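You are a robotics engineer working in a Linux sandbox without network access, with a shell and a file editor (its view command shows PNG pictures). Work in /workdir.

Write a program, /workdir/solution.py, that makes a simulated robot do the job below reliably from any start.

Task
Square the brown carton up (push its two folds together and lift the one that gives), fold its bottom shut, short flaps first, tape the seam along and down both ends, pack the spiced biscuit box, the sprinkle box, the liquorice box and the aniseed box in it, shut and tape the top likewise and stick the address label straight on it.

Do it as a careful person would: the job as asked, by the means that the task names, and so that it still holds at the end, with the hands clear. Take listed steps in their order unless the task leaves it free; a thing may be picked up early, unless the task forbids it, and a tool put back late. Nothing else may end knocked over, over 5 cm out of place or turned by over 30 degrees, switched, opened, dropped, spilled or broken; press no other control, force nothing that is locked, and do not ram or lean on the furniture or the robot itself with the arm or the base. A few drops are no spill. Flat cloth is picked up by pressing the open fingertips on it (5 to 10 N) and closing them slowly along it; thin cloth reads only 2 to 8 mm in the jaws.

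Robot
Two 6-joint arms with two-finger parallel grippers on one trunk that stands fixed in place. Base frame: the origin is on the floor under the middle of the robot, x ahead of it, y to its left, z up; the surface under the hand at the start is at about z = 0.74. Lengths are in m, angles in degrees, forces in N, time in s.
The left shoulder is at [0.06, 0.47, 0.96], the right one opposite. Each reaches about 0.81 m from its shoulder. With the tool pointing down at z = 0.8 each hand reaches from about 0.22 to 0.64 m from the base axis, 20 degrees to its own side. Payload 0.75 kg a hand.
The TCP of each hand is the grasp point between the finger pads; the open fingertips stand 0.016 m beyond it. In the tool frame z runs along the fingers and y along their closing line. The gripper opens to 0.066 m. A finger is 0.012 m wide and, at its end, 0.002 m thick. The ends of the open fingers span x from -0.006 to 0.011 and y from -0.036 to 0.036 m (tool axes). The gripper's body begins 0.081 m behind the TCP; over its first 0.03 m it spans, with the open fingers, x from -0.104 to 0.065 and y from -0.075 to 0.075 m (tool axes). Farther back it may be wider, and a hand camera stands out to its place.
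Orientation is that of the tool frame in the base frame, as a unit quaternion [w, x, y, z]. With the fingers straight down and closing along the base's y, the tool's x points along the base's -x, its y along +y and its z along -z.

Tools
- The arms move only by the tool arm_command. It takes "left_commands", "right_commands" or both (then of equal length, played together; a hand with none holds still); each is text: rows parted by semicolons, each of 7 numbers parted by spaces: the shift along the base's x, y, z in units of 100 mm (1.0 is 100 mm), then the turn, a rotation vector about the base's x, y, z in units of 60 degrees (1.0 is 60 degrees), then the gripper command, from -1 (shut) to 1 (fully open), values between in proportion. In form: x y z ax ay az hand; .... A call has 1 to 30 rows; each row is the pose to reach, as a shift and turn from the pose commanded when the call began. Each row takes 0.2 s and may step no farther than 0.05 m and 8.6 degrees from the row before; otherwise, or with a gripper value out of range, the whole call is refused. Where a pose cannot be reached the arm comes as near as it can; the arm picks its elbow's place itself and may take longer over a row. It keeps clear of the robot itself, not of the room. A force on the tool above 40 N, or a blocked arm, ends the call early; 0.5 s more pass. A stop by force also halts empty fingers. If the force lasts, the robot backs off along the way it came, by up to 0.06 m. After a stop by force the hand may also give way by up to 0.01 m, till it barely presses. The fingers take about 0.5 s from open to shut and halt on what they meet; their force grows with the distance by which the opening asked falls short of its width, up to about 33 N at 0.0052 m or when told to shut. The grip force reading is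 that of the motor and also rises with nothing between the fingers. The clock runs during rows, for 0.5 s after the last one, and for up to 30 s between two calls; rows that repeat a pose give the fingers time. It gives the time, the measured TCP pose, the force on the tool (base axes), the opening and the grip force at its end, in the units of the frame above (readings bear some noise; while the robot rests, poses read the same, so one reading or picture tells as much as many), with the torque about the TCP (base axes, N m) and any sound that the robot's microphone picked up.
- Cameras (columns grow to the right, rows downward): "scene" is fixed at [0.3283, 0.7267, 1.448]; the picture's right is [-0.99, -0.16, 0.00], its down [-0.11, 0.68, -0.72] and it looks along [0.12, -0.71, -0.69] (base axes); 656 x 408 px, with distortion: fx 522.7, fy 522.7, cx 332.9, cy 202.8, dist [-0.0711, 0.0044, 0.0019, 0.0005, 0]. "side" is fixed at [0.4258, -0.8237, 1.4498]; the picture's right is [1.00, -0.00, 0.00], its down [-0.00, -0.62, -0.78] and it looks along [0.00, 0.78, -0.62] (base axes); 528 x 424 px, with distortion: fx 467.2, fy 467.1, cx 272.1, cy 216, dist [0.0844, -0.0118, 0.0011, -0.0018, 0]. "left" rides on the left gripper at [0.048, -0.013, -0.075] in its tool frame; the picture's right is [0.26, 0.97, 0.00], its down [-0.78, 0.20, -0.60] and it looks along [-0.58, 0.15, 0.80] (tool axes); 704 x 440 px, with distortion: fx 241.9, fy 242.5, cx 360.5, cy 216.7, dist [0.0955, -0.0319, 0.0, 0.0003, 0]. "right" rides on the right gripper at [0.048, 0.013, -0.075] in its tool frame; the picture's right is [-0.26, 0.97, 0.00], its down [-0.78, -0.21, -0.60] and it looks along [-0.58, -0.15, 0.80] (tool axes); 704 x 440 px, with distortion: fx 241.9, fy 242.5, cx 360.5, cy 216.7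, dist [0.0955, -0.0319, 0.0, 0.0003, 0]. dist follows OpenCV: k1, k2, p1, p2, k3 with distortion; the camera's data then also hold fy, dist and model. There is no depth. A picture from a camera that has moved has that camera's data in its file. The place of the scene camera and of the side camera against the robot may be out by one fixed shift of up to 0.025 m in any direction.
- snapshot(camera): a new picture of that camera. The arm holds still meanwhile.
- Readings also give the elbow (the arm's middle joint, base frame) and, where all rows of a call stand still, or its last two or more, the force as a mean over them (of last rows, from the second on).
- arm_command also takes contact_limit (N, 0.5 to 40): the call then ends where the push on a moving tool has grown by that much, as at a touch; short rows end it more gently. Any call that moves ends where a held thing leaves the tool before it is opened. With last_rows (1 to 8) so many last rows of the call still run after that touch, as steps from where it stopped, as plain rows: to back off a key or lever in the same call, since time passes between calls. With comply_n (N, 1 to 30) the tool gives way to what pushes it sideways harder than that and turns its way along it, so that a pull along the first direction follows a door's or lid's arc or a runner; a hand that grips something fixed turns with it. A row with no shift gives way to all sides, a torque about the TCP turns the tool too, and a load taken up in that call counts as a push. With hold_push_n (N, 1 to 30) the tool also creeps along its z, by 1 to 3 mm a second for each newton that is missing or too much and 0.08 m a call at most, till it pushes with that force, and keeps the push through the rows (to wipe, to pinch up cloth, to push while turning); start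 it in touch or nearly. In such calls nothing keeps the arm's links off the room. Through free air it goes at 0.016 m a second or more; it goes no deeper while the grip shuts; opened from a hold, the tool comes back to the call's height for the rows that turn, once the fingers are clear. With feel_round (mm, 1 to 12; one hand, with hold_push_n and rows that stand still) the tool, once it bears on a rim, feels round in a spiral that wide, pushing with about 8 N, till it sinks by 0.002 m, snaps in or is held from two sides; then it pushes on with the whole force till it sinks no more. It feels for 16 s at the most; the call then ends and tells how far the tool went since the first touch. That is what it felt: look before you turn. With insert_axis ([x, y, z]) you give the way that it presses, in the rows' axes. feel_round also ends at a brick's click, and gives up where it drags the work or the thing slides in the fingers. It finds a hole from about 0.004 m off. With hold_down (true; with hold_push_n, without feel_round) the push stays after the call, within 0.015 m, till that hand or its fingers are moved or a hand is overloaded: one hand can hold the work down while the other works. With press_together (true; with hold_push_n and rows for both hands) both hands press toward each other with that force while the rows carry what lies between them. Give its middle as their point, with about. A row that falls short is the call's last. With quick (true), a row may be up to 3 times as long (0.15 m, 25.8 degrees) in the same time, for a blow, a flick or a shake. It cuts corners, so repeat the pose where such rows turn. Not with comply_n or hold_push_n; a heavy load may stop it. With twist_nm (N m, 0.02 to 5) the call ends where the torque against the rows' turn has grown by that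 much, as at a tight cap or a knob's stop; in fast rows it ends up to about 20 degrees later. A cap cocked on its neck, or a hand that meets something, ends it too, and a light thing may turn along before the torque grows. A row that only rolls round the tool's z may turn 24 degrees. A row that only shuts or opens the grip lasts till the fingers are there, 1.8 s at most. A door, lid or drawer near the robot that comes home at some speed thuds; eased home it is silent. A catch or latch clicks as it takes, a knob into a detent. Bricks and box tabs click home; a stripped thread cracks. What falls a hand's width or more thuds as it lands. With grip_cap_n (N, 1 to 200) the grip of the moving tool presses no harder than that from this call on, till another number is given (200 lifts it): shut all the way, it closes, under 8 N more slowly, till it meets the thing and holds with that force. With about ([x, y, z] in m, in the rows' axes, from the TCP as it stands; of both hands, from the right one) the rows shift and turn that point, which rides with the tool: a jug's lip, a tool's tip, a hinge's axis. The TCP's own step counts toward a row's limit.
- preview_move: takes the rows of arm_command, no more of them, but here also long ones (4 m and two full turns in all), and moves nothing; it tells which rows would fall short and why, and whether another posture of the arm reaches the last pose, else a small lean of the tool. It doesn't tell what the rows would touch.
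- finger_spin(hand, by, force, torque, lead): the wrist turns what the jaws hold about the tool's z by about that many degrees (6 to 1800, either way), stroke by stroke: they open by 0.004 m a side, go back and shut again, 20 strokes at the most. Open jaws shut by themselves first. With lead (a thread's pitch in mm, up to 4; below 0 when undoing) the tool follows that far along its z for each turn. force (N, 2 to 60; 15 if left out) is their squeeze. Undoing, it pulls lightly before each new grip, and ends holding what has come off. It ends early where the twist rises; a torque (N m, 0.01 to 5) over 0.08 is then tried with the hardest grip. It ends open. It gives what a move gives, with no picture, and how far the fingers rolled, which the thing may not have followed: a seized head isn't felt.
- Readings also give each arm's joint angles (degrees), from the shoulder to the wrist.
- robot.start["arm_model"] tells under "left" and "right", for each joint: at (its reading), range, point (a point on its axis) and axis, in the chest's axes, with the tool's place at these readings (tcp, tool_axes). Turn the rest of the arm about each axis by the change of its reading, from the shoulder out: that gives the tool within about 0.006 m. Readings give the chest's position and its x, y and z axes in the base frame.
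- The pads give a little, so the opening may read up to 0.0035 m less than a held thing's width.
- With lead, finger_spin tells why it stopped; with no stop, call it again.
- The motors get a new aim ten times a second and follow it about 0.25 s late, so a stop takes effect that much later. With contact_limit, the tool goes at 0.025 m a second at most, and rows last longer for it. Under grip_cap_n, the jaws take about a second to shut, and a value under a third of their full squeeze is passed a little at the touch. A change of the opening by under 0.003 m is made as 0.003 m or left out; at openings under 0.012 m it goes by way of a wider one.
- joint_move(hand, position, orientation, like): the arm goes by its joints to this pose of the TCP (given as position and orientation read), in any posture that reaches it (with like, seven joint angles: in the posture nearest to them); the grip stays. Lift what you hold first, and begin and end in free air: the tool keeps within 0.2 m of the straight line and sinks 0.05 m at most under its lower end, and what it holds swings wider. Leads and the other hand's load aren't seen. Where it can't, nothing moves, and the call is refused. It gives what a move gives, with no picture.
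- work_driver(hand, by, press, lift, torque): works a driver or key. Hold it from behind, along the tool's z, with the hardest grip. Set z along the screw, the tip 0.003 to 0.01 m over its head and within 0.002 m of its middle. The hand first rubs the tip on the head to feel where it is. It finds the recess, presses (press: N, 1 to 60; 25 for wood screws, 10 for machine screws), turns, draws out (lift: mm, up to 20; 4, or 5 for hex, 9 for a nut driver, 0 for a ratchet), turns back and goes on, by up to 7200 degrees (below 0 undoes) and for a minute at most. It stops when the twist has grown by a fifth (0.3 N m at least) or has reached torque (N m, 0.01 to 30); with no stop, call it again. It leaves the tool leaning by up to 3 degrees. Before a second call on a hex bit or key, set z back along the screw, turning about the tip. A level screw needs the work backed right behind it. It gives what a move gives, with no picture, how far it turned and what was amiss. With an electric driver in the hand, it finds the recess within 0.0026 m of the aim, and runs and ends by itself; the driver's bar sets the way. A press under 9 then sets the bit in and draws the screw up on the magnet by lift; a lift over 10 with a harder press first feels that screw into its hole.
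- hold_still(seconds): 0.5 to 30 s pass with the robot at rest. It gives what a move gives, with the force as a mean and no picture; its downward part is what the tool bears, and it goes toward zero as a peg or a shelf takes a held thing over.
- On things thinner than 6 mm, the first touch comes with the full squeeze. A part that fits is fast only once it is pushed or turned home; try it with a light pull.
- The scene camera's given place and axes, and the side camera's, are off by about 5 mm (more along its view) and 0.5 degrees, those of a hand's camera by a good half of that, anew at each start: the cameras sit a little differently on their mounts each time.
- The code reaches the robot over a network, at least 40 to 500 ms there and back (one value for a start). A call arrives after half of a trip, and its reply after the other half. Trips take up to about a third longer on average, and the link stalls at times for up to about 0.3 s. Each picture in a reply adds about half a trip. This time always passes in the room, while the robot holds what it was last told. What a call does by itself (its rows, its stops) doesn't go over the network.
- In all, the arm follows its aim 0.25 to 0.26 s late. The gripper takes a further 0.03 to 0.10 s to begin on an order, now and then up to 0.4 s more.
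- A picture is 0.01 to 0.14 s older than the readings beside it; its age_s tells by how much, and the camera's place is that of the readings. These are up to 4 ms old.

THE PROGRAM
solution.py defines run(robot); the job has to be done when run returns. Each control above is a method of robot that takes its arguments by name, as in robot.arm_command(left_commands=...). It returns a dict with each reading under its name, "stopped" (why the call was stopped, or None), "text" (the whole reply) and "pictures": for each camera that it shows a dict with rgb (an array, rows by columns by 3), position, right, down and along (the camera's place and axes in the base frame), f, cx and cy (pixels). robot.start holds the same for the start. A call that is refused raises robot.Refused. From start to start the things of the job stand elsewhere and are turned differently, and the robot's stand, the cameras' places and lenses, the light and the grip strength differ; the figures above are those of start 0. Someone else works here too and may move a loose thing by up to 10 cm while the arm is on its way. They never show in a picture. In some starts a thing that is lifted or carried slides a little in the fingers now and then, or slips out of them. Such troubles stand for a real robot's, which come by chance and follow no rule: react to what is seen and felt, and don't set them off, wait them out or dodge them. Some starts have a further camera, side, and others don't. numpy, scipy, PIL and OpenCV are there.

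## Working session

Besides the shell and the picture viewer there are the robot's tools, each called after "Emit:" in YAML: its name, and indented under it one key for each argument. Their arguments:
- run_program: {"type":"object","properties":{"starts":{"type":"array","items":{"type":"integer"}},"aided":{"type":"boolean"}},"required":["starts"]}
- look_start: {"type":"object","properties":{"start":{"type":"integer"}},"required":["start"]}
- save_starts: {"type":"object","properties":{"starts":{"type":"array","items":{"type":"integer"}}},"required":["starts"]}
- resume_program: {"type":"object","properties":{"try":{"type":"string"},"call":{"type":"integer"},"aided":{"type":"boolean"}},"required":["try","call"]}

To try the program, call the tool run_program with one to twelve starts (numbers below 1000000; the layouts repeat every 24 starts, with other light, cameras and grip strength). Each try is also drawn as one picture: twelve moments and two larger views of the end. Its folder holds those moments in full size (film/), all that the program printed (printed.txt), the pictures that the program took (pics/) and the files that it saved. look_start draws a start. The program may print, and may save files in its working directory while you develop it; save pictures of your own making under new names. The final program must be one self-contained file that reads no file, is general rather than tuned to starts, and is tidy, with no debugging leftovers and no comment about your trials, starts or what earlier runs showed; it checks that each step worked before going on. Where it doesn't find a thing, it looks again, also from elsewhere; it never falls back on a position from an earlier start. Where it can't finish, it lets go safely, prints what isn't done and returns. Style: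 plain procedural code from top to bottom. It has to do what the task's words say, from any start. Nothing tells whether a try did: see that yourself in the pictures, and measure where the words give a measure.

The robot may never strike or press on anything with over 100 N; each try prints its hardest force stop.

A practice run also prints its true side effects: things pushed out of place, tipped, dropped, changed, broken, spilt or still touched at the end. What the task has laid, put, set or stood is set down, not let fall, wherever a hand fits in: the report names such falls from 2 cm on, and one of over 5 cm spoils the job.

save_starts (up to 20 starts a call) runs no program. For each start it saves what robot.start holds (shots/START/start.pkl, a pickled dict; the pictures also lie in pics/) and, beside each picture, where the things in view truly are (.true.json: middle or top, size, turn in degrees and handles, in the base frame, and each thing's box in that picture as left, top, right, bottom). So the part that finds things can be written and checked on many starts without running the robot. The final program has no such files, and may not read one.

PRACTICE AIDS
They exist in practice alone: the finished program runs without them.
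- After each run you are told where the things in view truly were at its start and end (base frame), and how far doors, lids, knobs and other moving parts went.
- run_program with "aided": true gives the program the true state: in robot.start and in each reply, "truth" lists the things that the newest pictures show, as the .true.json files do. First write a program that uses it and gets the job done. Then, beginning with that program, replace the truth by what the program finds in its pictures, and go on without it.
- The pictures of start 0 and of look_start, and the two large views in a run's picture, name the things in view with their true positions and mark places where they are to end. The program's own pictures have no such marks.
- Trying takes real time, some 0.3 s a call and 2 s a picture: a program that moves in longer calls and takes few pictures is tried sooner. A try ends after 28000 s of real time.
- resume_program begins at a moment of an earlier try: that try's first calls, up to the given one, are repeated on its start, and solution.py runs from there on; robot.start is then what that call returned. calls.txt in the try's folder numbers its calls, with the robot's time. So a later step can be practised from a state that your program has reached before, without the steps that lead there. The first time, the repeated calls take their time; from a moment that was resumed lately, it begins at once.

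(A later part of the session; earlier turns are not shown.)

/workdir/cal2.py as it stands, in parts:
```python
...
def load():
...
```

```bash
cd /workdir && ls && wc -l src/*.py && cat src/kin.py src/cam.py src/mot.py
```

```text
build.py
cal1.py
cal2.py
cal3.py
cal4.py
cal5.py
dev.py
fitfr.py
mont.py
pics
runs
sh.py
shots
solution.py
src
start0
v
   37 src/cam.py
   48 src/dbg.py
   27 src/e1.py
   31 src/e2.py
  126 src/kin.py
  190 src/mot.py
  194 src/see.py
   24 src/start.py
   46 src/x0.py
   28 src/xlib.py
  751 total
import numpy as np
import cv2
from scipy.ndimage import gaussian_filter1d
from scipy.optimize import least_squares
from scipy.spatial.transform import Rotation as Rot

UP = np.array([0.0, 0.0, 1.0])
TABLE = 0.74
SHOULDER = {'left': np.array([0.06, 0.47, 0.96]), 'right': np.array([0.06, -0.47, 0.96])}
MIRROR = {'left': -1.0, 'right': 1.0}
JOINT_LO = np.array([-175.0, -104.0, 2.0, -175.0, -105.0, -175.0])
JOINT_HI = np.array([175.0, 70.0, 178.0, 175.0, 126.0, 175.0])


def unit(v):
    v = np.asarray(v, float)
    return v / np.linalg.norm(v)


def rot(axis, deg):
    return cv2.Rodrigues(unit(axis) * np.radians(deg))[0]


def rotvec(M):
    return np.degrees(Rot.from_matrix(M).as_rotvec())


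def from_quat(q):
    return Rot.from_quat([q[1], q[2], q[3], q[0]]).as_matrix()


def to_quat(M):
    return np.roll(Rot.from_matrix(M).as_quat(), 1)


def frame(z, x=None, y=None):
    z = unit(z)
    if x is None:
        x = np.cross(y, z)
    x = unit(np.asarray(x, float) - z * np.dot(x, z))
    return np.column_stack([x, np.cross(z, x), z])


def pose(p, M=None):
    T = np.eye(4)
    T[:3, 3] = p
    if M is not None:
        T[:3, :3] = M
    return T


def shifted(T, d):
    return pose(T[:3, 3] + np.asarray(d, float), T[:3, :3])


def inv(T):
    return pose(-T[:3, :3].T @ T[:3, 3], T[:3, :3].T)


def at(T, p):
    return np.asarray(p, float) @ T[:3, :3].T + T[:3, 3]


def between(A, B, s):
    turn = cv2.Rodrigues(np.radians(rotvec(B[:3, :3] @ A[:3, :3].T)) * s)[0]
    return pose(A[:3, 3] + s * (B[:3, 3] - A[:3, 3]), turn @ A[:3, :3])


def rx(a):
    c, s = np.cos(a), np.sin(a)
    return np.array([[1, 0, 0], [0, c, -s], [0, s, c]])


def ry(a):
    c, s = np.cos(a), np.sin(a)
    return np.array([[c, 0, s], [0, 1, 0], [-s, 0, c]])


def rz(a):
    c, s = np.cos(a), np.sin(a)
    return np.array([[c, -s, 0], [s, c, 0], [0, 0, 1]])


TOOL_IN_FLANGE = np.array([[0, 0, 1.0], [0, 1, 0], [-1, 0, 0]])
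UPPER_ARM = np.array([0.05955, 0, 0.3])
FOREARM, HAND = 0.3, 0.2


def fk(h, q, chain=False):
    m = MIRROR[h]
    a = np.radians(q)
    R2 = rz(m * a[0]) @ ry(a[1])
    elbow = SHOULDER[h] + R2 @ UPPER_ARM
    R3 = R2 @ ry(a[2] - np.pi / 2)
    wrist = elbow + R3[:, 0] * FOREARM
    R6 = R3 @ rx(m * a[3]) @ ry(a[4]) @ rx(m * a[5])
    T = pose(wrist + R6[:, 0] * HAND, R6 @ TOOL_IN_FLANGE)
    return (T, elbow, wrist) if chain else T


def ik(h, T):
    """Joint solutions (elbow up, facing forward), the usual wrist posture first."""
    m = MIRROR[h]
    w = T[:3, 3] - T[:3, 2] * HAND - SHOULDER[h]
    d, r, l1 = np.linalg.norm(w), np.hypot(w[0], w[1]), np.linalg.norm(UPPER_ARM)
    if not 0.1 < d < l1 + FOREARM - 0.002:
        return []
    yaw = np.arctan2(w[1], w[0])
    rise = np.arctan2(w[2], r) + np.arccos((l1 * l1 + d * d - FOREARM ** 2) / (2 * l1 * d))
    q2 = np.arctan2(UPPER_ARM[2], UPPER_ARM[0]) - rise
    pitch = -np.arctan2(w[2] - l1 * np.sin(rise), r - l1 * np.cos(rise))
    W = (rz(yaw) @ ry(pitch)).T @ T[:3, :3] @ TOOL_IN_FLANGE.T
    out = []
    for s in (1, -1):
        q5 = s * np.arccos(np.clip(W[0, 0], -1, 1))
        q4 = np.arctan2(s * W[1, 0], -s * W[2, 0])
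        q6 = np.arctan2(s * W[0, 1], s * W[0, 2])
        q = np.degrees([m * yaw, q2, pitch - q2 + np.pi / 2, m * q4, q5, m * q6])
        if np.all(q > JOINT_LO) and np.all(q < JOINT_HI):
            out.append(q)
    return out


def small_pose(x):
    """A pose from a shift in mm and a rotation vector in degrees."""
    return pose(np.asarray(x[:3]) / 1000, cv2.Rodrigues(np.radians(x[3:6]))[0])


def make_view(pic):
    """A picture with its lens and its place (camera to base)."""
    K = np.array([[pic['f'], 0, pic['cx']], [0, pic.get('fy', pic['f']), pic['cy']], [0, 0, 1.0]])
    u, _, vt = np.linalg.svd(np.column_stack([pic['right'], pic['down'], pic['along']]))
    dist = np.zeros(5) if pic.get('dist') is None else np.array(pic['dist'], float)
    return {'rgb': np.ascontiguousarray(pic['rgb']), 'K': K, 'dist': dist, 'T': pose(pic['position'], u @ vt)}


def project(view, P, T=None):
    """Pixels of base points; NaN for points behind or far beside the camera."""
    c = at(inv(view['T'] if T is None else T), P)
    z = np.where(c[..., 2] > 0.01, c[..., 2], np.nan)
    x, y = c[..., 0] / z, c[..., 1] / z
    r2 = x * x + y * y
    r2 = np.where(r2 < 3.0, r2, np.nan)
    k1, k2, p1, p2, k3 = view['dist']
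    g = 1 + r2 * (k1 + r2 * (k2 + r2 * k3))
    K = view['K']
    return np.stack([K[0, 0] * (x * g + 2 * p1 * x * y + p2 * (r2 + 2 * x * x)) + K[0, 2],
                     K[1, 1] * (y * g + p1 * (r2 + 2 * y * y) + 2 * p2 * x * y) + K[1, 2]], -1)


def rays(view, uv):
    n = cv2.undistortPoints(np.asarray(uv, float).reshape(-1, 1, 2), view['K'], view['dist']).reshape(-1, 2)
    return np.column_stack([n, np.ones(len(n))]) @ view['T'][:3, :3].T


def on_level(view, uv, z):
    d, o = rays(view, uv), view['T'][:3, 3]
    return o + d * ((z - o[2]) / d[:, 2])[:, None]


def sample(img, uv):
    m = np.nan_to_num(uv, nan=-9.0).astype(np.float32)
    return cv2.remap(img, m[..., 0], m[..., 1], cv2.INTER_LINEAR, borderValue=0)


HANDS = ('left', 'right')
OPEN, SHUT = 0.066, 0.0
STICKING = np.array([0.24, 0.42, 0.38, 0.15, 0.11, 0.28])
SAG = np.array([0.0, 2.2, 1.5, 2.5, 1.65, 0.0])
S = {}


def call(name, **args):
    """One call to the robot; its readings are kept."""
    reply = getattr(S['robot'], name)(**args)
    if 'left_position' in reply:
        S['read'] = reply
    return reply


def read_pose(h):
    return pose(S['read'][h + '_position'], from_quat(S['read'][h + '_orientation']))


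def read_joints(h):
    return np.delete(np.array(S['read'][h + '_joint angles']), 2)


def correction(h, q, offset):
    """From where the motors say a hand is to where it is. An offset holds six joint angles and the base's shift."""
    return shifted(fk(h, q + offset[:6]), offset[6:] / 1000) @ inv(fk(h, q))


def tool(h):
    return correction(h, read_joints(h), S['offset'][h]) @ read_pose(h)


def force(h):
    return np.array(S['read'][h + '_ft_force'])


def opening(h):
    return S['read'][h + '_grip_width']


def levers(h, q):
    """How far the TCP rises per radian of each joint."""
    z = fk(h, q)[2, 3]
    return np.array([fk(h, q + d)[2, 3] - z for d in np.eye(6) * 0.1]) / np.radians(0.1)


def postures(h, T):
    return ik(h, shifted(T, -S['offset'][h][6:] / 1000))


def reached(h, q):
    return shifted(fk(h, q), S['offset'][h][6:] / 1000)


def nearest_joints(h, T, near):
    return min(postures(h, T), key=lambda q: np.abs(q - near).sum(), default=None)


def aim_here(h):
    S['aim'][h], S['q'][h] = tool(h), read_joints(h) + S['offset'][h][:6]


def begin(robot):
    S.clear()
    S.update(robot=robot, read=robot.start, aim={}, sent={}, grip={}, q={}, lead={}, offset={}, mount={})
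    for h in HANDS:
        q = read_joints(h)
        S['offset'][h], S['grip'][h], S['lead'][h] = np.zeros(9), OPEN, np.zeros(6)
        S['sent'][h] = fk(h, q + SAG * levers(h, q))
        aim_here(h)
    S['mount'] = {camera: np.zeros(6) for camera in robot.start['pictures']}


def with_allowance(h, T):
    """The pose to command so that the soft, sticky joints come to rest at T."""
    q = nearest_joints(h, T, S['q'][h])
    if q is None:
        return inv(correction(h, S['q'][h] - S['offset'][h][:6], S['offset'][h])) @ T
    S['lead'][h] = np.clip(S['lead'][h] + 2 * (q - S['q'][h]), -STICKING, STICKING)
    S['q'][h] = q
    return fk(h, q - S['offset'][h][:6] + S['lead'][h] + SAG * levers(h, q))


def play(rows, **options):
    """Sends rows of (pose, opening) per hand. False if the motion was cut short."""
    count = len(next(iter(rows.values())))
    for first in range(0, count, 30):
        texts, sent = {}, {}
        for h, own in rows.items():
            A = B = S['sent'][h]
            lines = []
            for T, w in own[first:first + 30]:
                T = with_allowance(h, T)
                size = max(np.linalg.norm((T - B)[:3, 3]) / 0.0495, np.linalg.norm(rotvec(T[:3, :3] @ B[:3, :3].T)) / 8.5)
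                B = between(B, T, 1 / max(size, 1.0))
                row = (*(10 * (B - A)[:3, 3]), *(rotvec(B[:3, :3] @ A[:3, :3].T) / 60), np.clip(w / 0.033 - 1, -1, 1))
                lines.append(' '.join('%.4f' % v for v in row))
            texts[h + '_commands'], sent[h] = ';'.join(lines), B
        reply = call('arm_command', **texts, **options)
        cut = bool(reply['stopped']) or 'out of reach' in reply['text']
        for h, own in rows.items():
            S['aim'][h], S['grip'][h] = own[first:first + 30][-1]
            S['sent'][h] = sent[h]
            if cut:
                S['sent'][h] = read_pose(h)
                aim_here(h)
        if cut:
            return False
    return True


def go(*stations, step=0.04, turn=7.5, rest=0, **options):
    """Moves through stations: dicts of hand -> pose and hand_grip -> opening."""
    used = [h for h in HANDS if any(h in s or h + '_grip' in s for s in stations)]
    now = {h: (S['aim'][h], S['grip'][h]) for h in used}
    rows = {h: [] for h in used}
    for s in stations:
        goal = {h: (s.get(h, now[h][0]), s.get(h + '_grip', now[h][1])) for h in used}
        n = s.get('rows', 1)
        for h in used:
            A, B = now[h][0], goal[h][0]
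            n = max(n, np.linalg.norm(B[:3, 3] - A[:3, 3]) / s.get('step', step),
                    np.linalg.norm(rotvec(B[:3, :3] @ A[:3, :3].T)) / s.get('turn', turn))
        n = int(np.ceil(n - 1e-6))
        for h in used:
            rows[h] += [(between(now[h][0], goal[h][0], k / n), goal[h][1]) for k in range(1, n + 1)]
        now = goal
    for h in used:
        rows[h] += [now[h]] * rest
    return play(rows, **options)


def posture(h, T):
    """The usual joint angles for a pose, or None."""
    return next((q for q in postures(h, T) if abs(q[3]) < 115), None)


def swing(goals, floor=0.0, **options):
    """Moves hands to poses along their joints, with the TCP kept above a floor on the way."""
    ends = {h: (S['q'][h].copy(), posture(h, T)) for h, T in goals.items()}
    n = 2
    for h, (a, b) in ends.items():
        way = [fk(h, a + (b - a) * s) for s in np.linspace(0, 1, 9)]
        for A, B in zip(way, way[1:]):
            n = max(n, 8 * np.linalg.norm((B - A)[:3, 3]) / 0.04, 8 * np.linalg.norm(rotvec(B[:3, :3] @ A[:3, :3].T)) / 7.5)
    stations = []
    for s in np.linspace(0, 1, int(np.ceil(n)) + 1)[1:]:
        station = {h: reached(h, a + (b - a) * s) for h, (a, b) in ends.items()}
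        for h, T in station.items():
            T[2, 3] = max(T[2, 3], min(floor, (1 - s) * S['aim'][h][2, 3] + s * goals[h][2, 3]))
        stations.append(station)
    return go(*stations, step=0.05, turn=8.5, **options)


def settle(goals, tolerance=0.0015, tries=2):
    """Makes up for the sag and friction of the joints, in free air."""
    for _ in range(tries):
        miss = {h: T[:3, 3] - tool(h)[:3, 3] for h, T in goals.items()}
        if max(np.linalg.norm(d) for d in miss.values()) < tolerance:
            return
        go({h: shifted(S['aim'][h], np.clip(d, -0.02, 0.02)) for h, d in miss.items()}, rest=1)


def camera_pose(view, offset, mount):
    T = view['read'] @ small_pose(mount)
    return T if offset is None else correction(view['camera'], view['q'], offset) @ T


def look(camera):
    view = make_view(call('snapshot', camera=camera)['pictures'][camera])
    view.update(camera=camera, read=view['T'])
    if camera in HANDS:
        view.update(q=read_joints(camera), opening=opening(camera), tool=read_pose(camera))
    view['T'] = camera_pose(view, S['offset'].get(camera), S['mount'][camera])
    return view


def steer(goals, free=None, gain=0.7, limit=0.004, **options):
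    """One step that moves each hand's aim by what it is off its goal; a free direction is left as it is."""
    station = {}
    for h, T in goals.items():
        miss = T[:3, 3] - tool(h)[:3, 3]
        if free is not None:
            miss -= free * (miss @ free)
        turn = np.clip(rotvec(T[:3, :3] @ tool(h)[:3, :3].T) * gain, -3, 3)
        A = S['aim'][h]
        station[h] = pose(A[:3, 3] + np.clip(gain * miss, -limit, limit), cv2.Rodrigues(np.radians(turn))[0] @ A[:3, :3])
    return station
```

```bash
cd /workdir && cat src/see.py src/start.py src/dbg.py src/e1.py build.py sh.py
```

```text
LONG, SHORT, DEEP, CARD = 0.24, 0.17, 0.101, 0.0035
FINGER = np.array([(x, y, z) for z, xs, ys in ((0.018, (-0.008, 0.011), (-0.002, 0.005)),
                                                (-0.035, (-0.011, 0.028), (-0.002, 0.026)),
                                                (-0.062, (-0.014, 0.034), (-0.002, 0.036)))
                   for x in xs for y in ys])
LENS = {h: pose([0.048, 0.013 * m, -0.075], frame([-0.577, -0.1535 * m, 0.802], x=[-0.257 * m, 0.966, 0]))
        for h, m in MIRROR.items()}


def clear_of_fingers(view):
    """1 where a picture isn't covered by the fingers of its own hand."""
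    mask = np.ones(view['rgb'].shape[:2], np.uint8)
    if view['camera'] in HANDS:
        for side in (1, -1):
            c = at(inv(LENS[view['camera']]), (FINGER + [0, view['opening'] / 2, 0]) * [1, side, 1])
            uv = c[:, :2] / np.maximum(c[:, 2:], 0.004) * 1.04 * view['K'][0, 0] + view['K'][:2, 2]
            cv2.fillConvexPoly(mask, cv2.convexHull(uv.astype(np.int32)), 0)
    return cv2.erode(mask, np.ones((11, 11), np.uint8))


def colours(view):
    """Redness, yellowness and brightness of each pixel."""
    if 'colours' not in view:
        f = cv2.GaussianBlur(view['rgb'].astype(np.float32), (0, 0), 0.8) + 4
        view['colours'] = np.log(f[..., 0] / f[..., 1]), np.log(f[..., 1] / f[..., 2]), f.max(2)
        view['clear'] = clear_of_fingers(view).astype(np.float32)
    return view['colours']


def ramp(v, a, b):
    return np.clip((v - a) / (b - a), 0, 1)


def card_colour(view):
    red, yellow, bright = colours(view)
    return (ramp(red, 0.0, 0.1) * ramp(red, 0.55, 0.45) * ramp(yellow, 0.1, 0.18) * ramp(yellow, 0.68, 0.55)
            * ramp(bright, 30, 50))


def table_colour(view):
    red, yellow, bright = colours(view)
    return ramp(red, 0.03, -0.04) * ramp(yellow, -0.1, -0.03) * ramp(bright, 20, 35)


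def warmth(view):
    f = view['rgb'].astype(np.float32)
    return cv2.GaussianBlur(2 * f[..., 0] - f[..., 1] - f[..., 2], (0, 0), 0.6) / 100


def edge_samples(a, b, inward, spacing=0.006):
    """Points along an edge, each with a second point along it and a third inside its face."""
    a, b = np.array(a, float), np.array(b, float)
    P = a + (b - a) * np.linspace(0.07, 0.93, max(3, int(np.linalg.norm(b - a) / spacing)))[:, None]
    return np.stack([P, P + 0.002 * unit(b - a), P + 0.002 * unit(inward)], 1)


def find_edges(view, field, samples, reach, least=0.04):
    """Searches across each edge sample for the steepest rise of a field toward its inside."""
    p, along, inside = np.moveaxis(project(view, samples), 1, 0)
    n = (along - p)[:, ::-1] * [-1, 1]
    n *= (np.sign(((inside - p) * n).sum(1)) / (np.linalg.norm(n, axis=1) + 1e-9))[:, None]
    s = np.arange(-reach - 3, reach + 3.01, 0.5)
    uv = p[:, None] + n[:, None] * s[:, None]
    seen = cv2.erode((sample(view['clear'], uv) > 0.99).astype(np.uint8), np.ones((1, 11), np.uint8), borderValue=0)
    rise = gaussian_filter1d(sample(field, uv), 1.5 if reach < 10 else 3, axis=1, order=1) * seen
    k = np.clip((rise * (1 - 0.4 * np.abs(s) / reach)).argmax(1), 1, len(s) - 2)
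    i = np.arange(len(k))
    a, b, c = rise[i, k - 1], rise[i, k], rise[i, k + 1]
    good = np.flatnonzero((b > least) & (a > 0) & (c > 0))
    at_s = s[k] + np.clip(0.25 * (a - c) / np.minimum(a - 2 * b + c, -1e-6), -0.25, 0.25)
    return good, (p + n * at_s[:, None])[good], n[good]


def edge_misses(view, P, found, T=None):
    good, uv, n = found
    return np.nan_to_num(((project(view, P[good], T) - uv) * n).sum(1), nan=50.0)


def level_pose(x, y, yaw, z=TABLE):
    return pose([x, y, z], rz(np.radians(yaw)))


def flat_outline():
    """The upper outline of the flat carton, about the middle of its lower long wall."""
    low, high, a, d, c = 2 * CARD, 0.0132, LONG / 2, LONG / 2 - SHORT, -LONG / 2 - SHORT
    edges = [edge_samples([-0.05, a + 0.0005, low], [0.05, a + 0.0005, low], [0, -1, 0]),
             edge_samples([-0.05, c - 0.0005, high], [0.05, c - 0.0005, high], [0, 1, 0])]
    for s in (1, -1):
        edges += [edge_samples([s * 0.134, a - 0.003, low], [s * 0.134, d + 0.003, high], [-s, 0, 0]),
                  edge_samples([s * 0.1372, d - 0.003, high], [s * 0.1372, c + 0.003, high], [-s, 0, 0]),
                  edge_samples([s * 0.055, a - 0.003, low], [s * 0.133, a - 0.003, low], [0, -1, 0]),
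                  edge_samples([s * 0.055, c + 0.003, high], [s * 0.137, c + 0.003, high], [0, 1, 0])]
    return np.concatenate(edges)


def calibrate(views, place, doubt=(60, 60, 20)):
    """Fits joint offsets, camera mounts and the flat carton's place to pictures of its outline."""
    cameras = sorted({v['camera'] for v in views})
    outline = flat_outline()
    spread = list(doubt) + [1.2, 0.8, 0.8, 2.5, 2.5, 5, 7, 7, 0.7] * 2
    for camera in cameras:
        spread += [3.5, 3.5, 5, 0.3, 0.3, 0.3] if camera in HANDS else [15, 15, 15, 0.6, 0.6, 0.6]
    spread = np.array(spread)

    def unpack(x):
        x = x * spread
        C = level_pose(place[0] + x[0] / 1000, place[1] + x[1] / 1000, place[2] + x[2])
        return C, dict(zip(HANDS, x[3:21].reshape(2, 9))), dict(zip(cameras, x[21:].reshape(-1, 6)))

    def misses(x):
        C, offset, mount = unpack(x)
        P = at(C, outline[:, 0])
        return [edge_misses(v, P, f, camera_pose(v, offset.get(v['camera']), mount[v['camera']]))
                for v, f in zip(views, found)]

    x = np.zeros(len(spread))
    for reach in (50, 35, 20, 10, 5, 3):
        C, offset, mount = unpack(x)
        found = []
        for v in views:
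            v['T'] = camera_pose(v, offset.get(v['camera']), mount[v['camera']])
            coarse = card_colour(v) * (1 - table_colour(v))
            found.append(find_edges(v, coarse if reach > 8 else warmth(v), at(C, outline), reach))
        for _ in range(3):
            r = np.concatenate(misses(x))
            J = np.array([np.concatenate(misses(x + d)) - r for d in np.eye(len(x)) * 0.01]).T / 0.01
            scale = max(reach / 5, 0.5)
            w = 1 / (1 + (r / scale) ** 2) / (4 * scale) ** 2
            x = x - np.linalg.solve(J.T @ (J * w[:, None]) + np.eye(len(x)), J.T @ (w * r) + x)
    agree = [int((np.abs(r) < 1).sum()) for r in misses(x)]
    return (*unpack(x), agree)


CELL = 0.004
MAP_X, MAP_Y = np.meshgrid(np.arange(0.1, 0.9, CELL), np.arange(-0.76, 0.72, CELL))


def from_above(view, field, z):
    """A field of a picture laid out on a level over the table; 0 where it isn't seen."""
    colours(view)
    return sample(field * view['clear'], project(view, np.stack([MAP_X, MAP_Y, np.full(MAP_X.shape, z)], -1)))


def best_place(score, shape, reach, yaws):
    """Where a shape (a function of x and y) fits a map best: (fit, x, y, yaw)."""
    n = int(reach / CELL)
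    X, Y = np.meshgrid(np.arange(-n, n + 1) * CELL, np.arange(-n, n + 1) * CELL)
    best = (-9.0,)
    for yaw in yaws:
        c, s = np.cos(np.radians(yaw)), np.sin(np.radians(yaw))
        kernel = shape(c * X + s * Y, c * Y - s * X).astype(np.float32)
        fit = cv2.filter2D(score, -1, kernel / np.abs(kernel).sum(), borderType=cv2.BORDER_CONSTANT)
        k = fit.argmax()
        best = max(best, (fit.flat[k], MAP_X.flat[k], MAP_Y.flat[k], yaw))
    return best


def rectangle(length, width, rim):
    def shape(x, y):
        outside = np.maximum(np.abs(x) - length / 2, np.abs(y) - width / 2)
        return (outside < 0) - 1.0 * ((outside >= 0) & (outside < rim))
    return shape


def find_flat_carton(views):
    score = sum(from_above(v, card_colour(v) - table_colour(v), TABLE + 0.01) for v in views)
    fit, x, y, yaw = best_place(np.clip(score, -1, 1), rectangle(0.272, LONG + SHORT, 0.04), 0.31, range(-45, 46, 3))
    return (*at(level_pose(x, y, yaw), [0, SHORT / 2, 0])[:2], yaw) if fit > 0.4 else None


DOWN = frame(-UP, x=[-1, 0, 0])


def survey_poses(h, target, count):
    """Poses on a hand's own side whose camera sees the target, as unlike in their joints as may be."""
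    found = []
    for x in (0.28, 0.38, 0.47):
        for out in (0.17, 0.26):
            for z in (0.93, 1.04):
                place = np.array([x, target[1] - MIRROR[h] * out, z])
                for roll in range(0, 360, 30):
                    for dip in (0, 20):
                        sight = frame(target - place - [0, 0, 0.05], x=rz(np.radians(roll))[:, 0]) @ rx(np.radians(-dip))
                        T = pose(place, sight @ LENS[h][:3, :3].T)
                        q = posture(h, T)
                        if q is not None and 15 < q[4] < 112 and abs(q[3]) < 80 and abs(q[5]) < 120 and T[2, 2] < -0.35:
                            found.append((q, T))
    Q = np.array([q for q, _ in found]) * [1.5, 1, 1, 1, 1, 0.6]
    chosen = [int(np.abs(Q - Q.mean(0)).sum(1).argmin())]
    while len(chosen) < count:
        chosen.append(int(np.linalg.norm(Q[:, None] - Q[chosen], axis=2).min(1).argmax()))
    return [found[k][1] for k in sorted(chosen, key=lambda k: -Q[k, 5])]


REST = {h: pose([0.33, -0.3 * m, 1.03], frame([0, 0.15 * m, -1], x=[-0.3, -m, 0])) for h, m in MIRROR.items()}


def survey():
    """Finds the flat carton and calibrates arms and cameras on it."""
    swing(REST, floor=0.95, rest=1)
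    views = [look(camera) for camera in S['mount']]
    place = find_flat_carton(views)
    middle = at(level_pose(*place), [0, -SHORT / 2, 0])
    for left, right in zip(*[survey_poses(h, middle, 7) for h in HANDS]):
        swing({'left': left, 'right': right}, floor=0.92, rest=1)
        views += [look(h) for h in HANDS]
    if TR:
        c = TR['brown carton']
        C, S['offset'], S['mount'], agree = calibrate(views, (*c['centre'][:2], c['yaw'] + 90), (0.4, 0.4, 0.3))
    else:
        C, S['offset'], S['mount'], agree = calibrate(views, place)
    print(np.round(place, 3), agree, {h: o.round(1) for h, o in S['offset'].items()})
    for h in HANDS:
        aim_here(h)
    swing(REST, floor=0.92)
    S['C'] = C


# ---- development only ----
import pickle, os, sys
np.set_printoptions(precision=4, suppress=True, linewidth=200)
TR = {}
_call = call
NCALL = [0]
def call(name, **args):
    r = _call(name, **args)
    NCALL[0] += 1
    if name in ('arm_command','joint_move'):
        if r['stopped']: print('  STOP', NCALL[0], r['stopped'])
        for l in r['text'].split('\n'):
            if not any(l.startswith(k) for k in ('stop','time','left_','right_','chest','left joints','right joints')): print('  TEXT', NCALL[0], l[:200])
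    for t in r.get('truth', []) or []:
        TR[t['name']] = dict(t, t=NCALL[0])
    return r
def dbegin(robot):
    begin(robot)
    for t in robot.start.get('truth', []) or []:
        TR[t['name']] = dict(t, t=0)
    if RESUME is not None:
        st = pickle.loads(RESUME)
        S.update(st['S']); NCALL[0] = st['n']
        for k, v in st['TR'].items(): TR.setdefault(k, v)
def mark(name):
    pickle.dump({'S': {k: v for k, v in S.items() if k not in ('robot', 'read')}, 'n': NCALL[0], 'TR': TR}, open('mark_%s.pkl' % name, 'wb'))
    print('MARK', name, NCALL[0], 't=%.0f' % S['read']['time'])
def ang(n):
    t = TR.get('brown carton ' + n)
    return '?' if t is None else ('%.1f' % t['now'] if t['now'] < 9 else '%.0f' % t['now']) + ('' if t['t'] == NCALL[0] else '~')
def cs():
    c = TR['brown carton']
    return 'C%s y%.0f t%.0f%s wall L%s R%s | bot L%s R%s F%s B%s | top L%s R%s F%s B%s' % (c['centre'], c['yaw'], c['tilt'], '' if c['t'] == NCALL[0] else '~', ang('left wall'), ang('right wall'), *[ang(s + ' ' + e + ' flap') for e in ('bottom', 'top') for s in ('left', 'right', 'front', 'back')])
def hs(h):
    T = tool(h); A = S['aim'][h]
    return '%s p%s e%s r%s F%s w%.1f' % (h[0], np.round(T[:3, 3], 3), np.round((T - A)[:3, 3] * 1000).astype(int), np.round(rotvec(T[:3, :3] @ A[:3, :3].T), 1), np.round(force(h)).astype(int), opening(h) * 1000)
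def wait(s): return call('hold_still', seconds=s)

LOG=[]
_play=play
def play(rows,**o):
    ok=_play(rows,**o)
    if ok:
        for h in rows: LOG.append((h,S['q'][h]-S['offset'][h][:6],S['lead'][h].copy(),read_joints(h),force(h),S['read']['time'],S['sent'][h].copy()))
    return ok
def dump(): pickle.dump(LOG,open('log.pkl','wb'))

def Z(h,a): return [0,MIRROR[h]*np.sin(np.radians(a)),-np.cos(np.radians(a))]
def run(robot):
    dbegin(robot)
    C=S['C'];tipp=np.array([-0.003,0,0.0165]);Y=C[:3,1]
    def tp(h,p,a=None):
        M=frame(Z(h,a or {'left':30,'right':18}[h]),x=[0,-MIRROR[h],0]);return C@pose(np.array(p)-M@tipp,M)
    y0={'left':0.12,'right':-0.29};sg={'left':-1,'right':1}
    swing({h:tp(h,[0,y0[h]-sg[h]*0.01,0.1]) for h in HANDS},floor=0.9)
    g={h:tp(h,[0,y0[h]-sg[h]*0.005,0.006]) for h in HANDS}
    go(dict(g,left_grip=0.03,right_grip=0.05),step=0.015);settle(g)
    def show(n): print(n,*['%s %s F%s'%(h[0],(at(inv(C),at(tool(h),tipp))*1000).round().astype(int),force(h).round().astype(int)) for h in HANDS],'w',ang('left wall'),TR['brown carton']['tilt'],TR['brown carton']['centre'])
    go({'left':shifted(S['aim']['left'],[0,0,-0.005])},step=0.003,rest=2);show('down')
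    for k in range(12):
        st=steer({'left':tp('left',[0,0.12,0.003]),'right':tp('right',[0,-0.29,0.005+min(0.016,max(0,k-2)*0.004)])},free=Y)
        go({h:shifted(T,Y*sg[h]*(0.006 if h=='right' else 0.004)) for h,T in st.items()},rest=1);show(k)
        if TR['brown carton left wall']['now']>4: break
    else: return
    mark('buckled')
    exl=at(inv(C),at(S['aim']['left'],tipp))[1];exr=at(inv(C),at(S['aim']['right'],tipp))[1]+0.29
    for th,f in ((12,1),(20,0.8),(30,0.5),(40,0.3),(50,0.2),(60,0.2)):
        t=np.radians(th)
        go({'left':tp('left',[0,0.122+f*(exl-0.122),0.002]),'right':tp('right',[0,-0.12-0.17*np.cos(t)+exr*f,0.17*np.sin(t)-0.004])},step=0.006);show(th)
    mark('half')
    look('scene');look('side')
    go({'right':shifted(S['aim']['right'],[0,-0.07,0])},step=0.01);show('rel');wait(3);show('rel')
    dump()
import sys,glob,os
# usage: build.py part1 part2 ... [@run:mark]
parts=[a for a in sys.argv[1:] if not a.startswith('@')]
res=[a[1:] for a in sys.argv[1:] if a.startswith('@')]
s=''.join(open('/workdir/src/%s.py'%p).read() for p in parts)
if 'dbg' in parts:
    b=None
    if res:
        r,m=res[0].split(':')
        d=glob.glob('/workdir/runs/%03d_*'%int(r))[0]
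        b=open(glob.glob(d+'/**/mark_%s.pkl'%m,recursive=True)[0],'rb').read()
        import pickle; print('resume',os.path.basename(d),pickle.loads(b)['n'])
    s+='\nRESUME = %r\n'%b
open('/workdir/solution.py','w').write(s)
compile(s,'solution.py','exec')
# usage: sh.py run cols scale [index list or camera filter]
from dev import *
d=sorted(glob.glob('runs/%03d_*'%int(sys.argv[1].split(':')[0])))
if ':' in sys.argv[1]: d=[x for x in d if x.endswith('start'+sys.argv[1].split(':')[1])]
d=d[0]
fs=[f for f in sorted(glob.glob(d+'/pics/*.png')) if '/000_' not in f]
sel=sys.argv[4:]
if sel and sel[0]=='film': fs=sorted(glob.glob(d+'/film/*.png'));sel=sel[1:]
if sel and sel[0]=='own': fs=sorted(glob.glob(d+'/*.png')+glob.glob(d+'/*.jpg'));fs=[f for f in fs if 'film' not in f];sel=sel[1:]
if sel and not sel[0].lstrip('-').replace(':','').replace('-','').isdigit(): fs=[f for f in fs if sel[0] in os.path.basename(f)];sel=sel[1:]
if sel:
    o=[]
    for s in sel:
        if ':' in s: o+=fs[slice(*[int(x) if x else None for x in s.split(':')])]
        else: o.append(fs[int(s)])
    fs=o
print(len(fs))
mont([gam(cv2.imread(f),0.75) for f in fs],'v/a.png',int(sys.argv[2]),float(sys.argv[3]),[os.path.basename(f) for f in fs])
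```

```bash
cd /workdir && cat dev.py mont.py; ls runs; ls runs/026_start18; cat shots/18/pics/000_scene.true.json | python3 -c "
import json,sys
for t in json.load(sys.stdin): print(t)" | cut -c1-330
```

```text
import sys,json,glob,pickle,os,re
import numpy as np, cv2
exec(open('/workdir/src/kin.py').read()+open('/workdir/src/cam.py').read())
from mont import mont
np.set_printoptions(precision=4,suppress=True,linewidth=200)
def loadview(f):
    p=json.load(open(f[:-4]+'.json')); p['rgb']=cv2.imread(f)[:,:,::-1]
    return make_view(p)
def ortho(v,T,xr,yr,res,z=0):
    xs=np.arange(xr[0],xr[1],res);ys=np.arange(yr[1],yr[0],-res)
    X,Y=np.meshgrid(xs,ys);P=at(T,np.stack([X,Y,0*X+z],-1))
    return sample(v['rgb'],project(v,P))
def grid(im,xr,yr,res,step=0.02):
    im=im.copy()
    for x in np.arange(np.ceil(xr[0]/step)*step,xr[1],step):
        u=int(round((x-xr[0])/res)); im[::4,min(u,im.shape[1]-1)]=(255,255,255); cv2.putText(im,'%d'%round(x*1000),(u+2,im.shape[0]-4),0,0.4,(255,255,0),1)
    for y in np.arange(np.ceil(yr[0]/step)*step,yr[1],step):
        u=int(round((yr[1]-y)/res)); im[min(u,im.shape[0]-1),::4]=(255,255,255); cv2.putText(im,'%d'%round(y*1000),(2,u-2),0,0.4,(255,255,0),1)
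    return im
def gam(im,g=0.6): return (255*(im/255.)**g).astype('uint8')
def truth(s):
    th={}
    for k in (s%24,s%24+24):
        for f in glob.glob(f'/workdir/shots/{k}/pics/*.true.json'):
            for t in json.load(open(f))['things']: th.setdefault(t['name'],t)
    return th
def startviews(s):
    d=pickle.load(open(f'/workdir/shots/{s}/start.pkl','rb'))
    return {c:make_view(p) for c,p in d['pictures'].items()}
def scatter(series,out,cols=3,size=(380,260)):
    ims=[]
    for name,x,y in series:
        im=np.full((size[1],size[0],3),255,np.uint8);x=np.array(x,float);y=np.array(y,float)
        x0,x1,y0,y1=x.min(),x.max()+1e-9,y.min(),y.max()+1e-9
        f=lambda a,b:(int(20+(a-x0)/(x1-x0)*(size[0]-40)),int(size[1]-20-(b-y0)/(y1-y0)*(size[1]-45)))
        cv2.line(im,f(x0,0),f(x1,0),(200,200,200));cv2.line(im,f(0,y0),f(0,y1),(200,200,200))
        for a,b in zip(x,y): cv2.circle(im,f(a,b),2,(200,0,0),-1)
        cv2.putText(im,'x %.3g..%.3g  y %.3g..%.3g'%(x0,x1,y0,y1),(4,size[1]-4),0,0.4,(0,0,0),1)
        ims.append(im)
    mont(ims,out,cols,1.0,[s[0] for s in series])
def flat_lines(C):
    L=[]
    def rect(x0,x1,y0,y1,z0,z1):
        P=[[x0,y0,z0],[x1,y0,z0],[x1,y1,z1],[x0,y1,z1]]
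        for i in range(4): L.append(at(C,np.linspace(P[i],P[(i+1)%4],30)))
    rect(-0.0505,0.0505,0.12,-0.05,0.007,0.013);rect(-0.0505,0.0505,-0.05,-0.29,0.0135,0.0135)
    for s in (1,-1):
        rect(s*0.0505,s*0.134,0.117,-0.047,0.007,0.013);rect(s*0.0505,s*0.138,-0.053,-0.287,0.0135,0.0135)
    return L
def draw(v,L,col=(255,0,0),im=None,T=None,sc=1):
    im=cv2.resize(v['rgb'],None,fx=sc,fy=sc,interpolation=cv2.INTER_CUBIC) if im is None else im
    for l in L:
        p=(project(v,l,T)+0.5)*sc-0.5
        for a,b in zip(p[:-1],p[1:]):
            if np.isfinite(a).all() and np.isfinite(b).all() and np.abs([a,b]).max()<5000: cv2.line(im,tuple(np.round(a*16).astype(int)),tuple(np.round(b*16).astype(int)),col,1,cv2.LINE_AA,4)
    return im
import sys,cv2,numpy as np
def mont(files,out,cols=3,scale=1.0,labels=None):
    ims=[]
    for i,f in enumerate(files):
        im=cv2.imread(f) if isinstance(f,str) else f
        if im is None: im=np.zeros((10,10,3),np.uint8)
        im=cv2.resize(im,None,fx=scale,fy=scale,interpolation=cv2.INTER_CUBIC if scale>1 else cv2.INTER_AREA)
        t=labels[i] if labels else (f[-32:] if isinstance(f,str) else str(i))
        cv2.putText(im,t,(4,14),0,0.45,(0,0,0),3);cv2.putText(im,t,(4,14),0,0.45,(0,255,255),1)
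        ims.append(im)
    h=max(i.shape[0] for i in ims);w=max(i.shape[1] for i in ims)
    rows=(len(ims)+cols-1)//cols
    M=np.zeros((rows*h,cols*w,3),np.uint8)
    for k,im in enumerate(ims):
        r,c=divmod(k,cols);M[r*h:r*h+im.shape[0],c*w:c*w+im.shape[1]]=im
    cv2.imwrite(out,M)
if __name__=='__main__':
    mont(sys.argv[4:],sys.argv[1],int(sys.argv[2]),float(sys.argv[3]))
003_start9
004_start8
005_start8
006_start2
007_start2
008_start10
009_start10
009_start3
010_start10
011_start10
012_start10
013_start10
014_start10
015_start10
016_start18
017_start18
018_start10
018_start18
018_start3
019_start18
020_start18
021_start18
022_start18
023_start18
024_start18
025_start18
026_start18
calls.txt
film
film.png
printed.txt
solution.py
time_s
things
```

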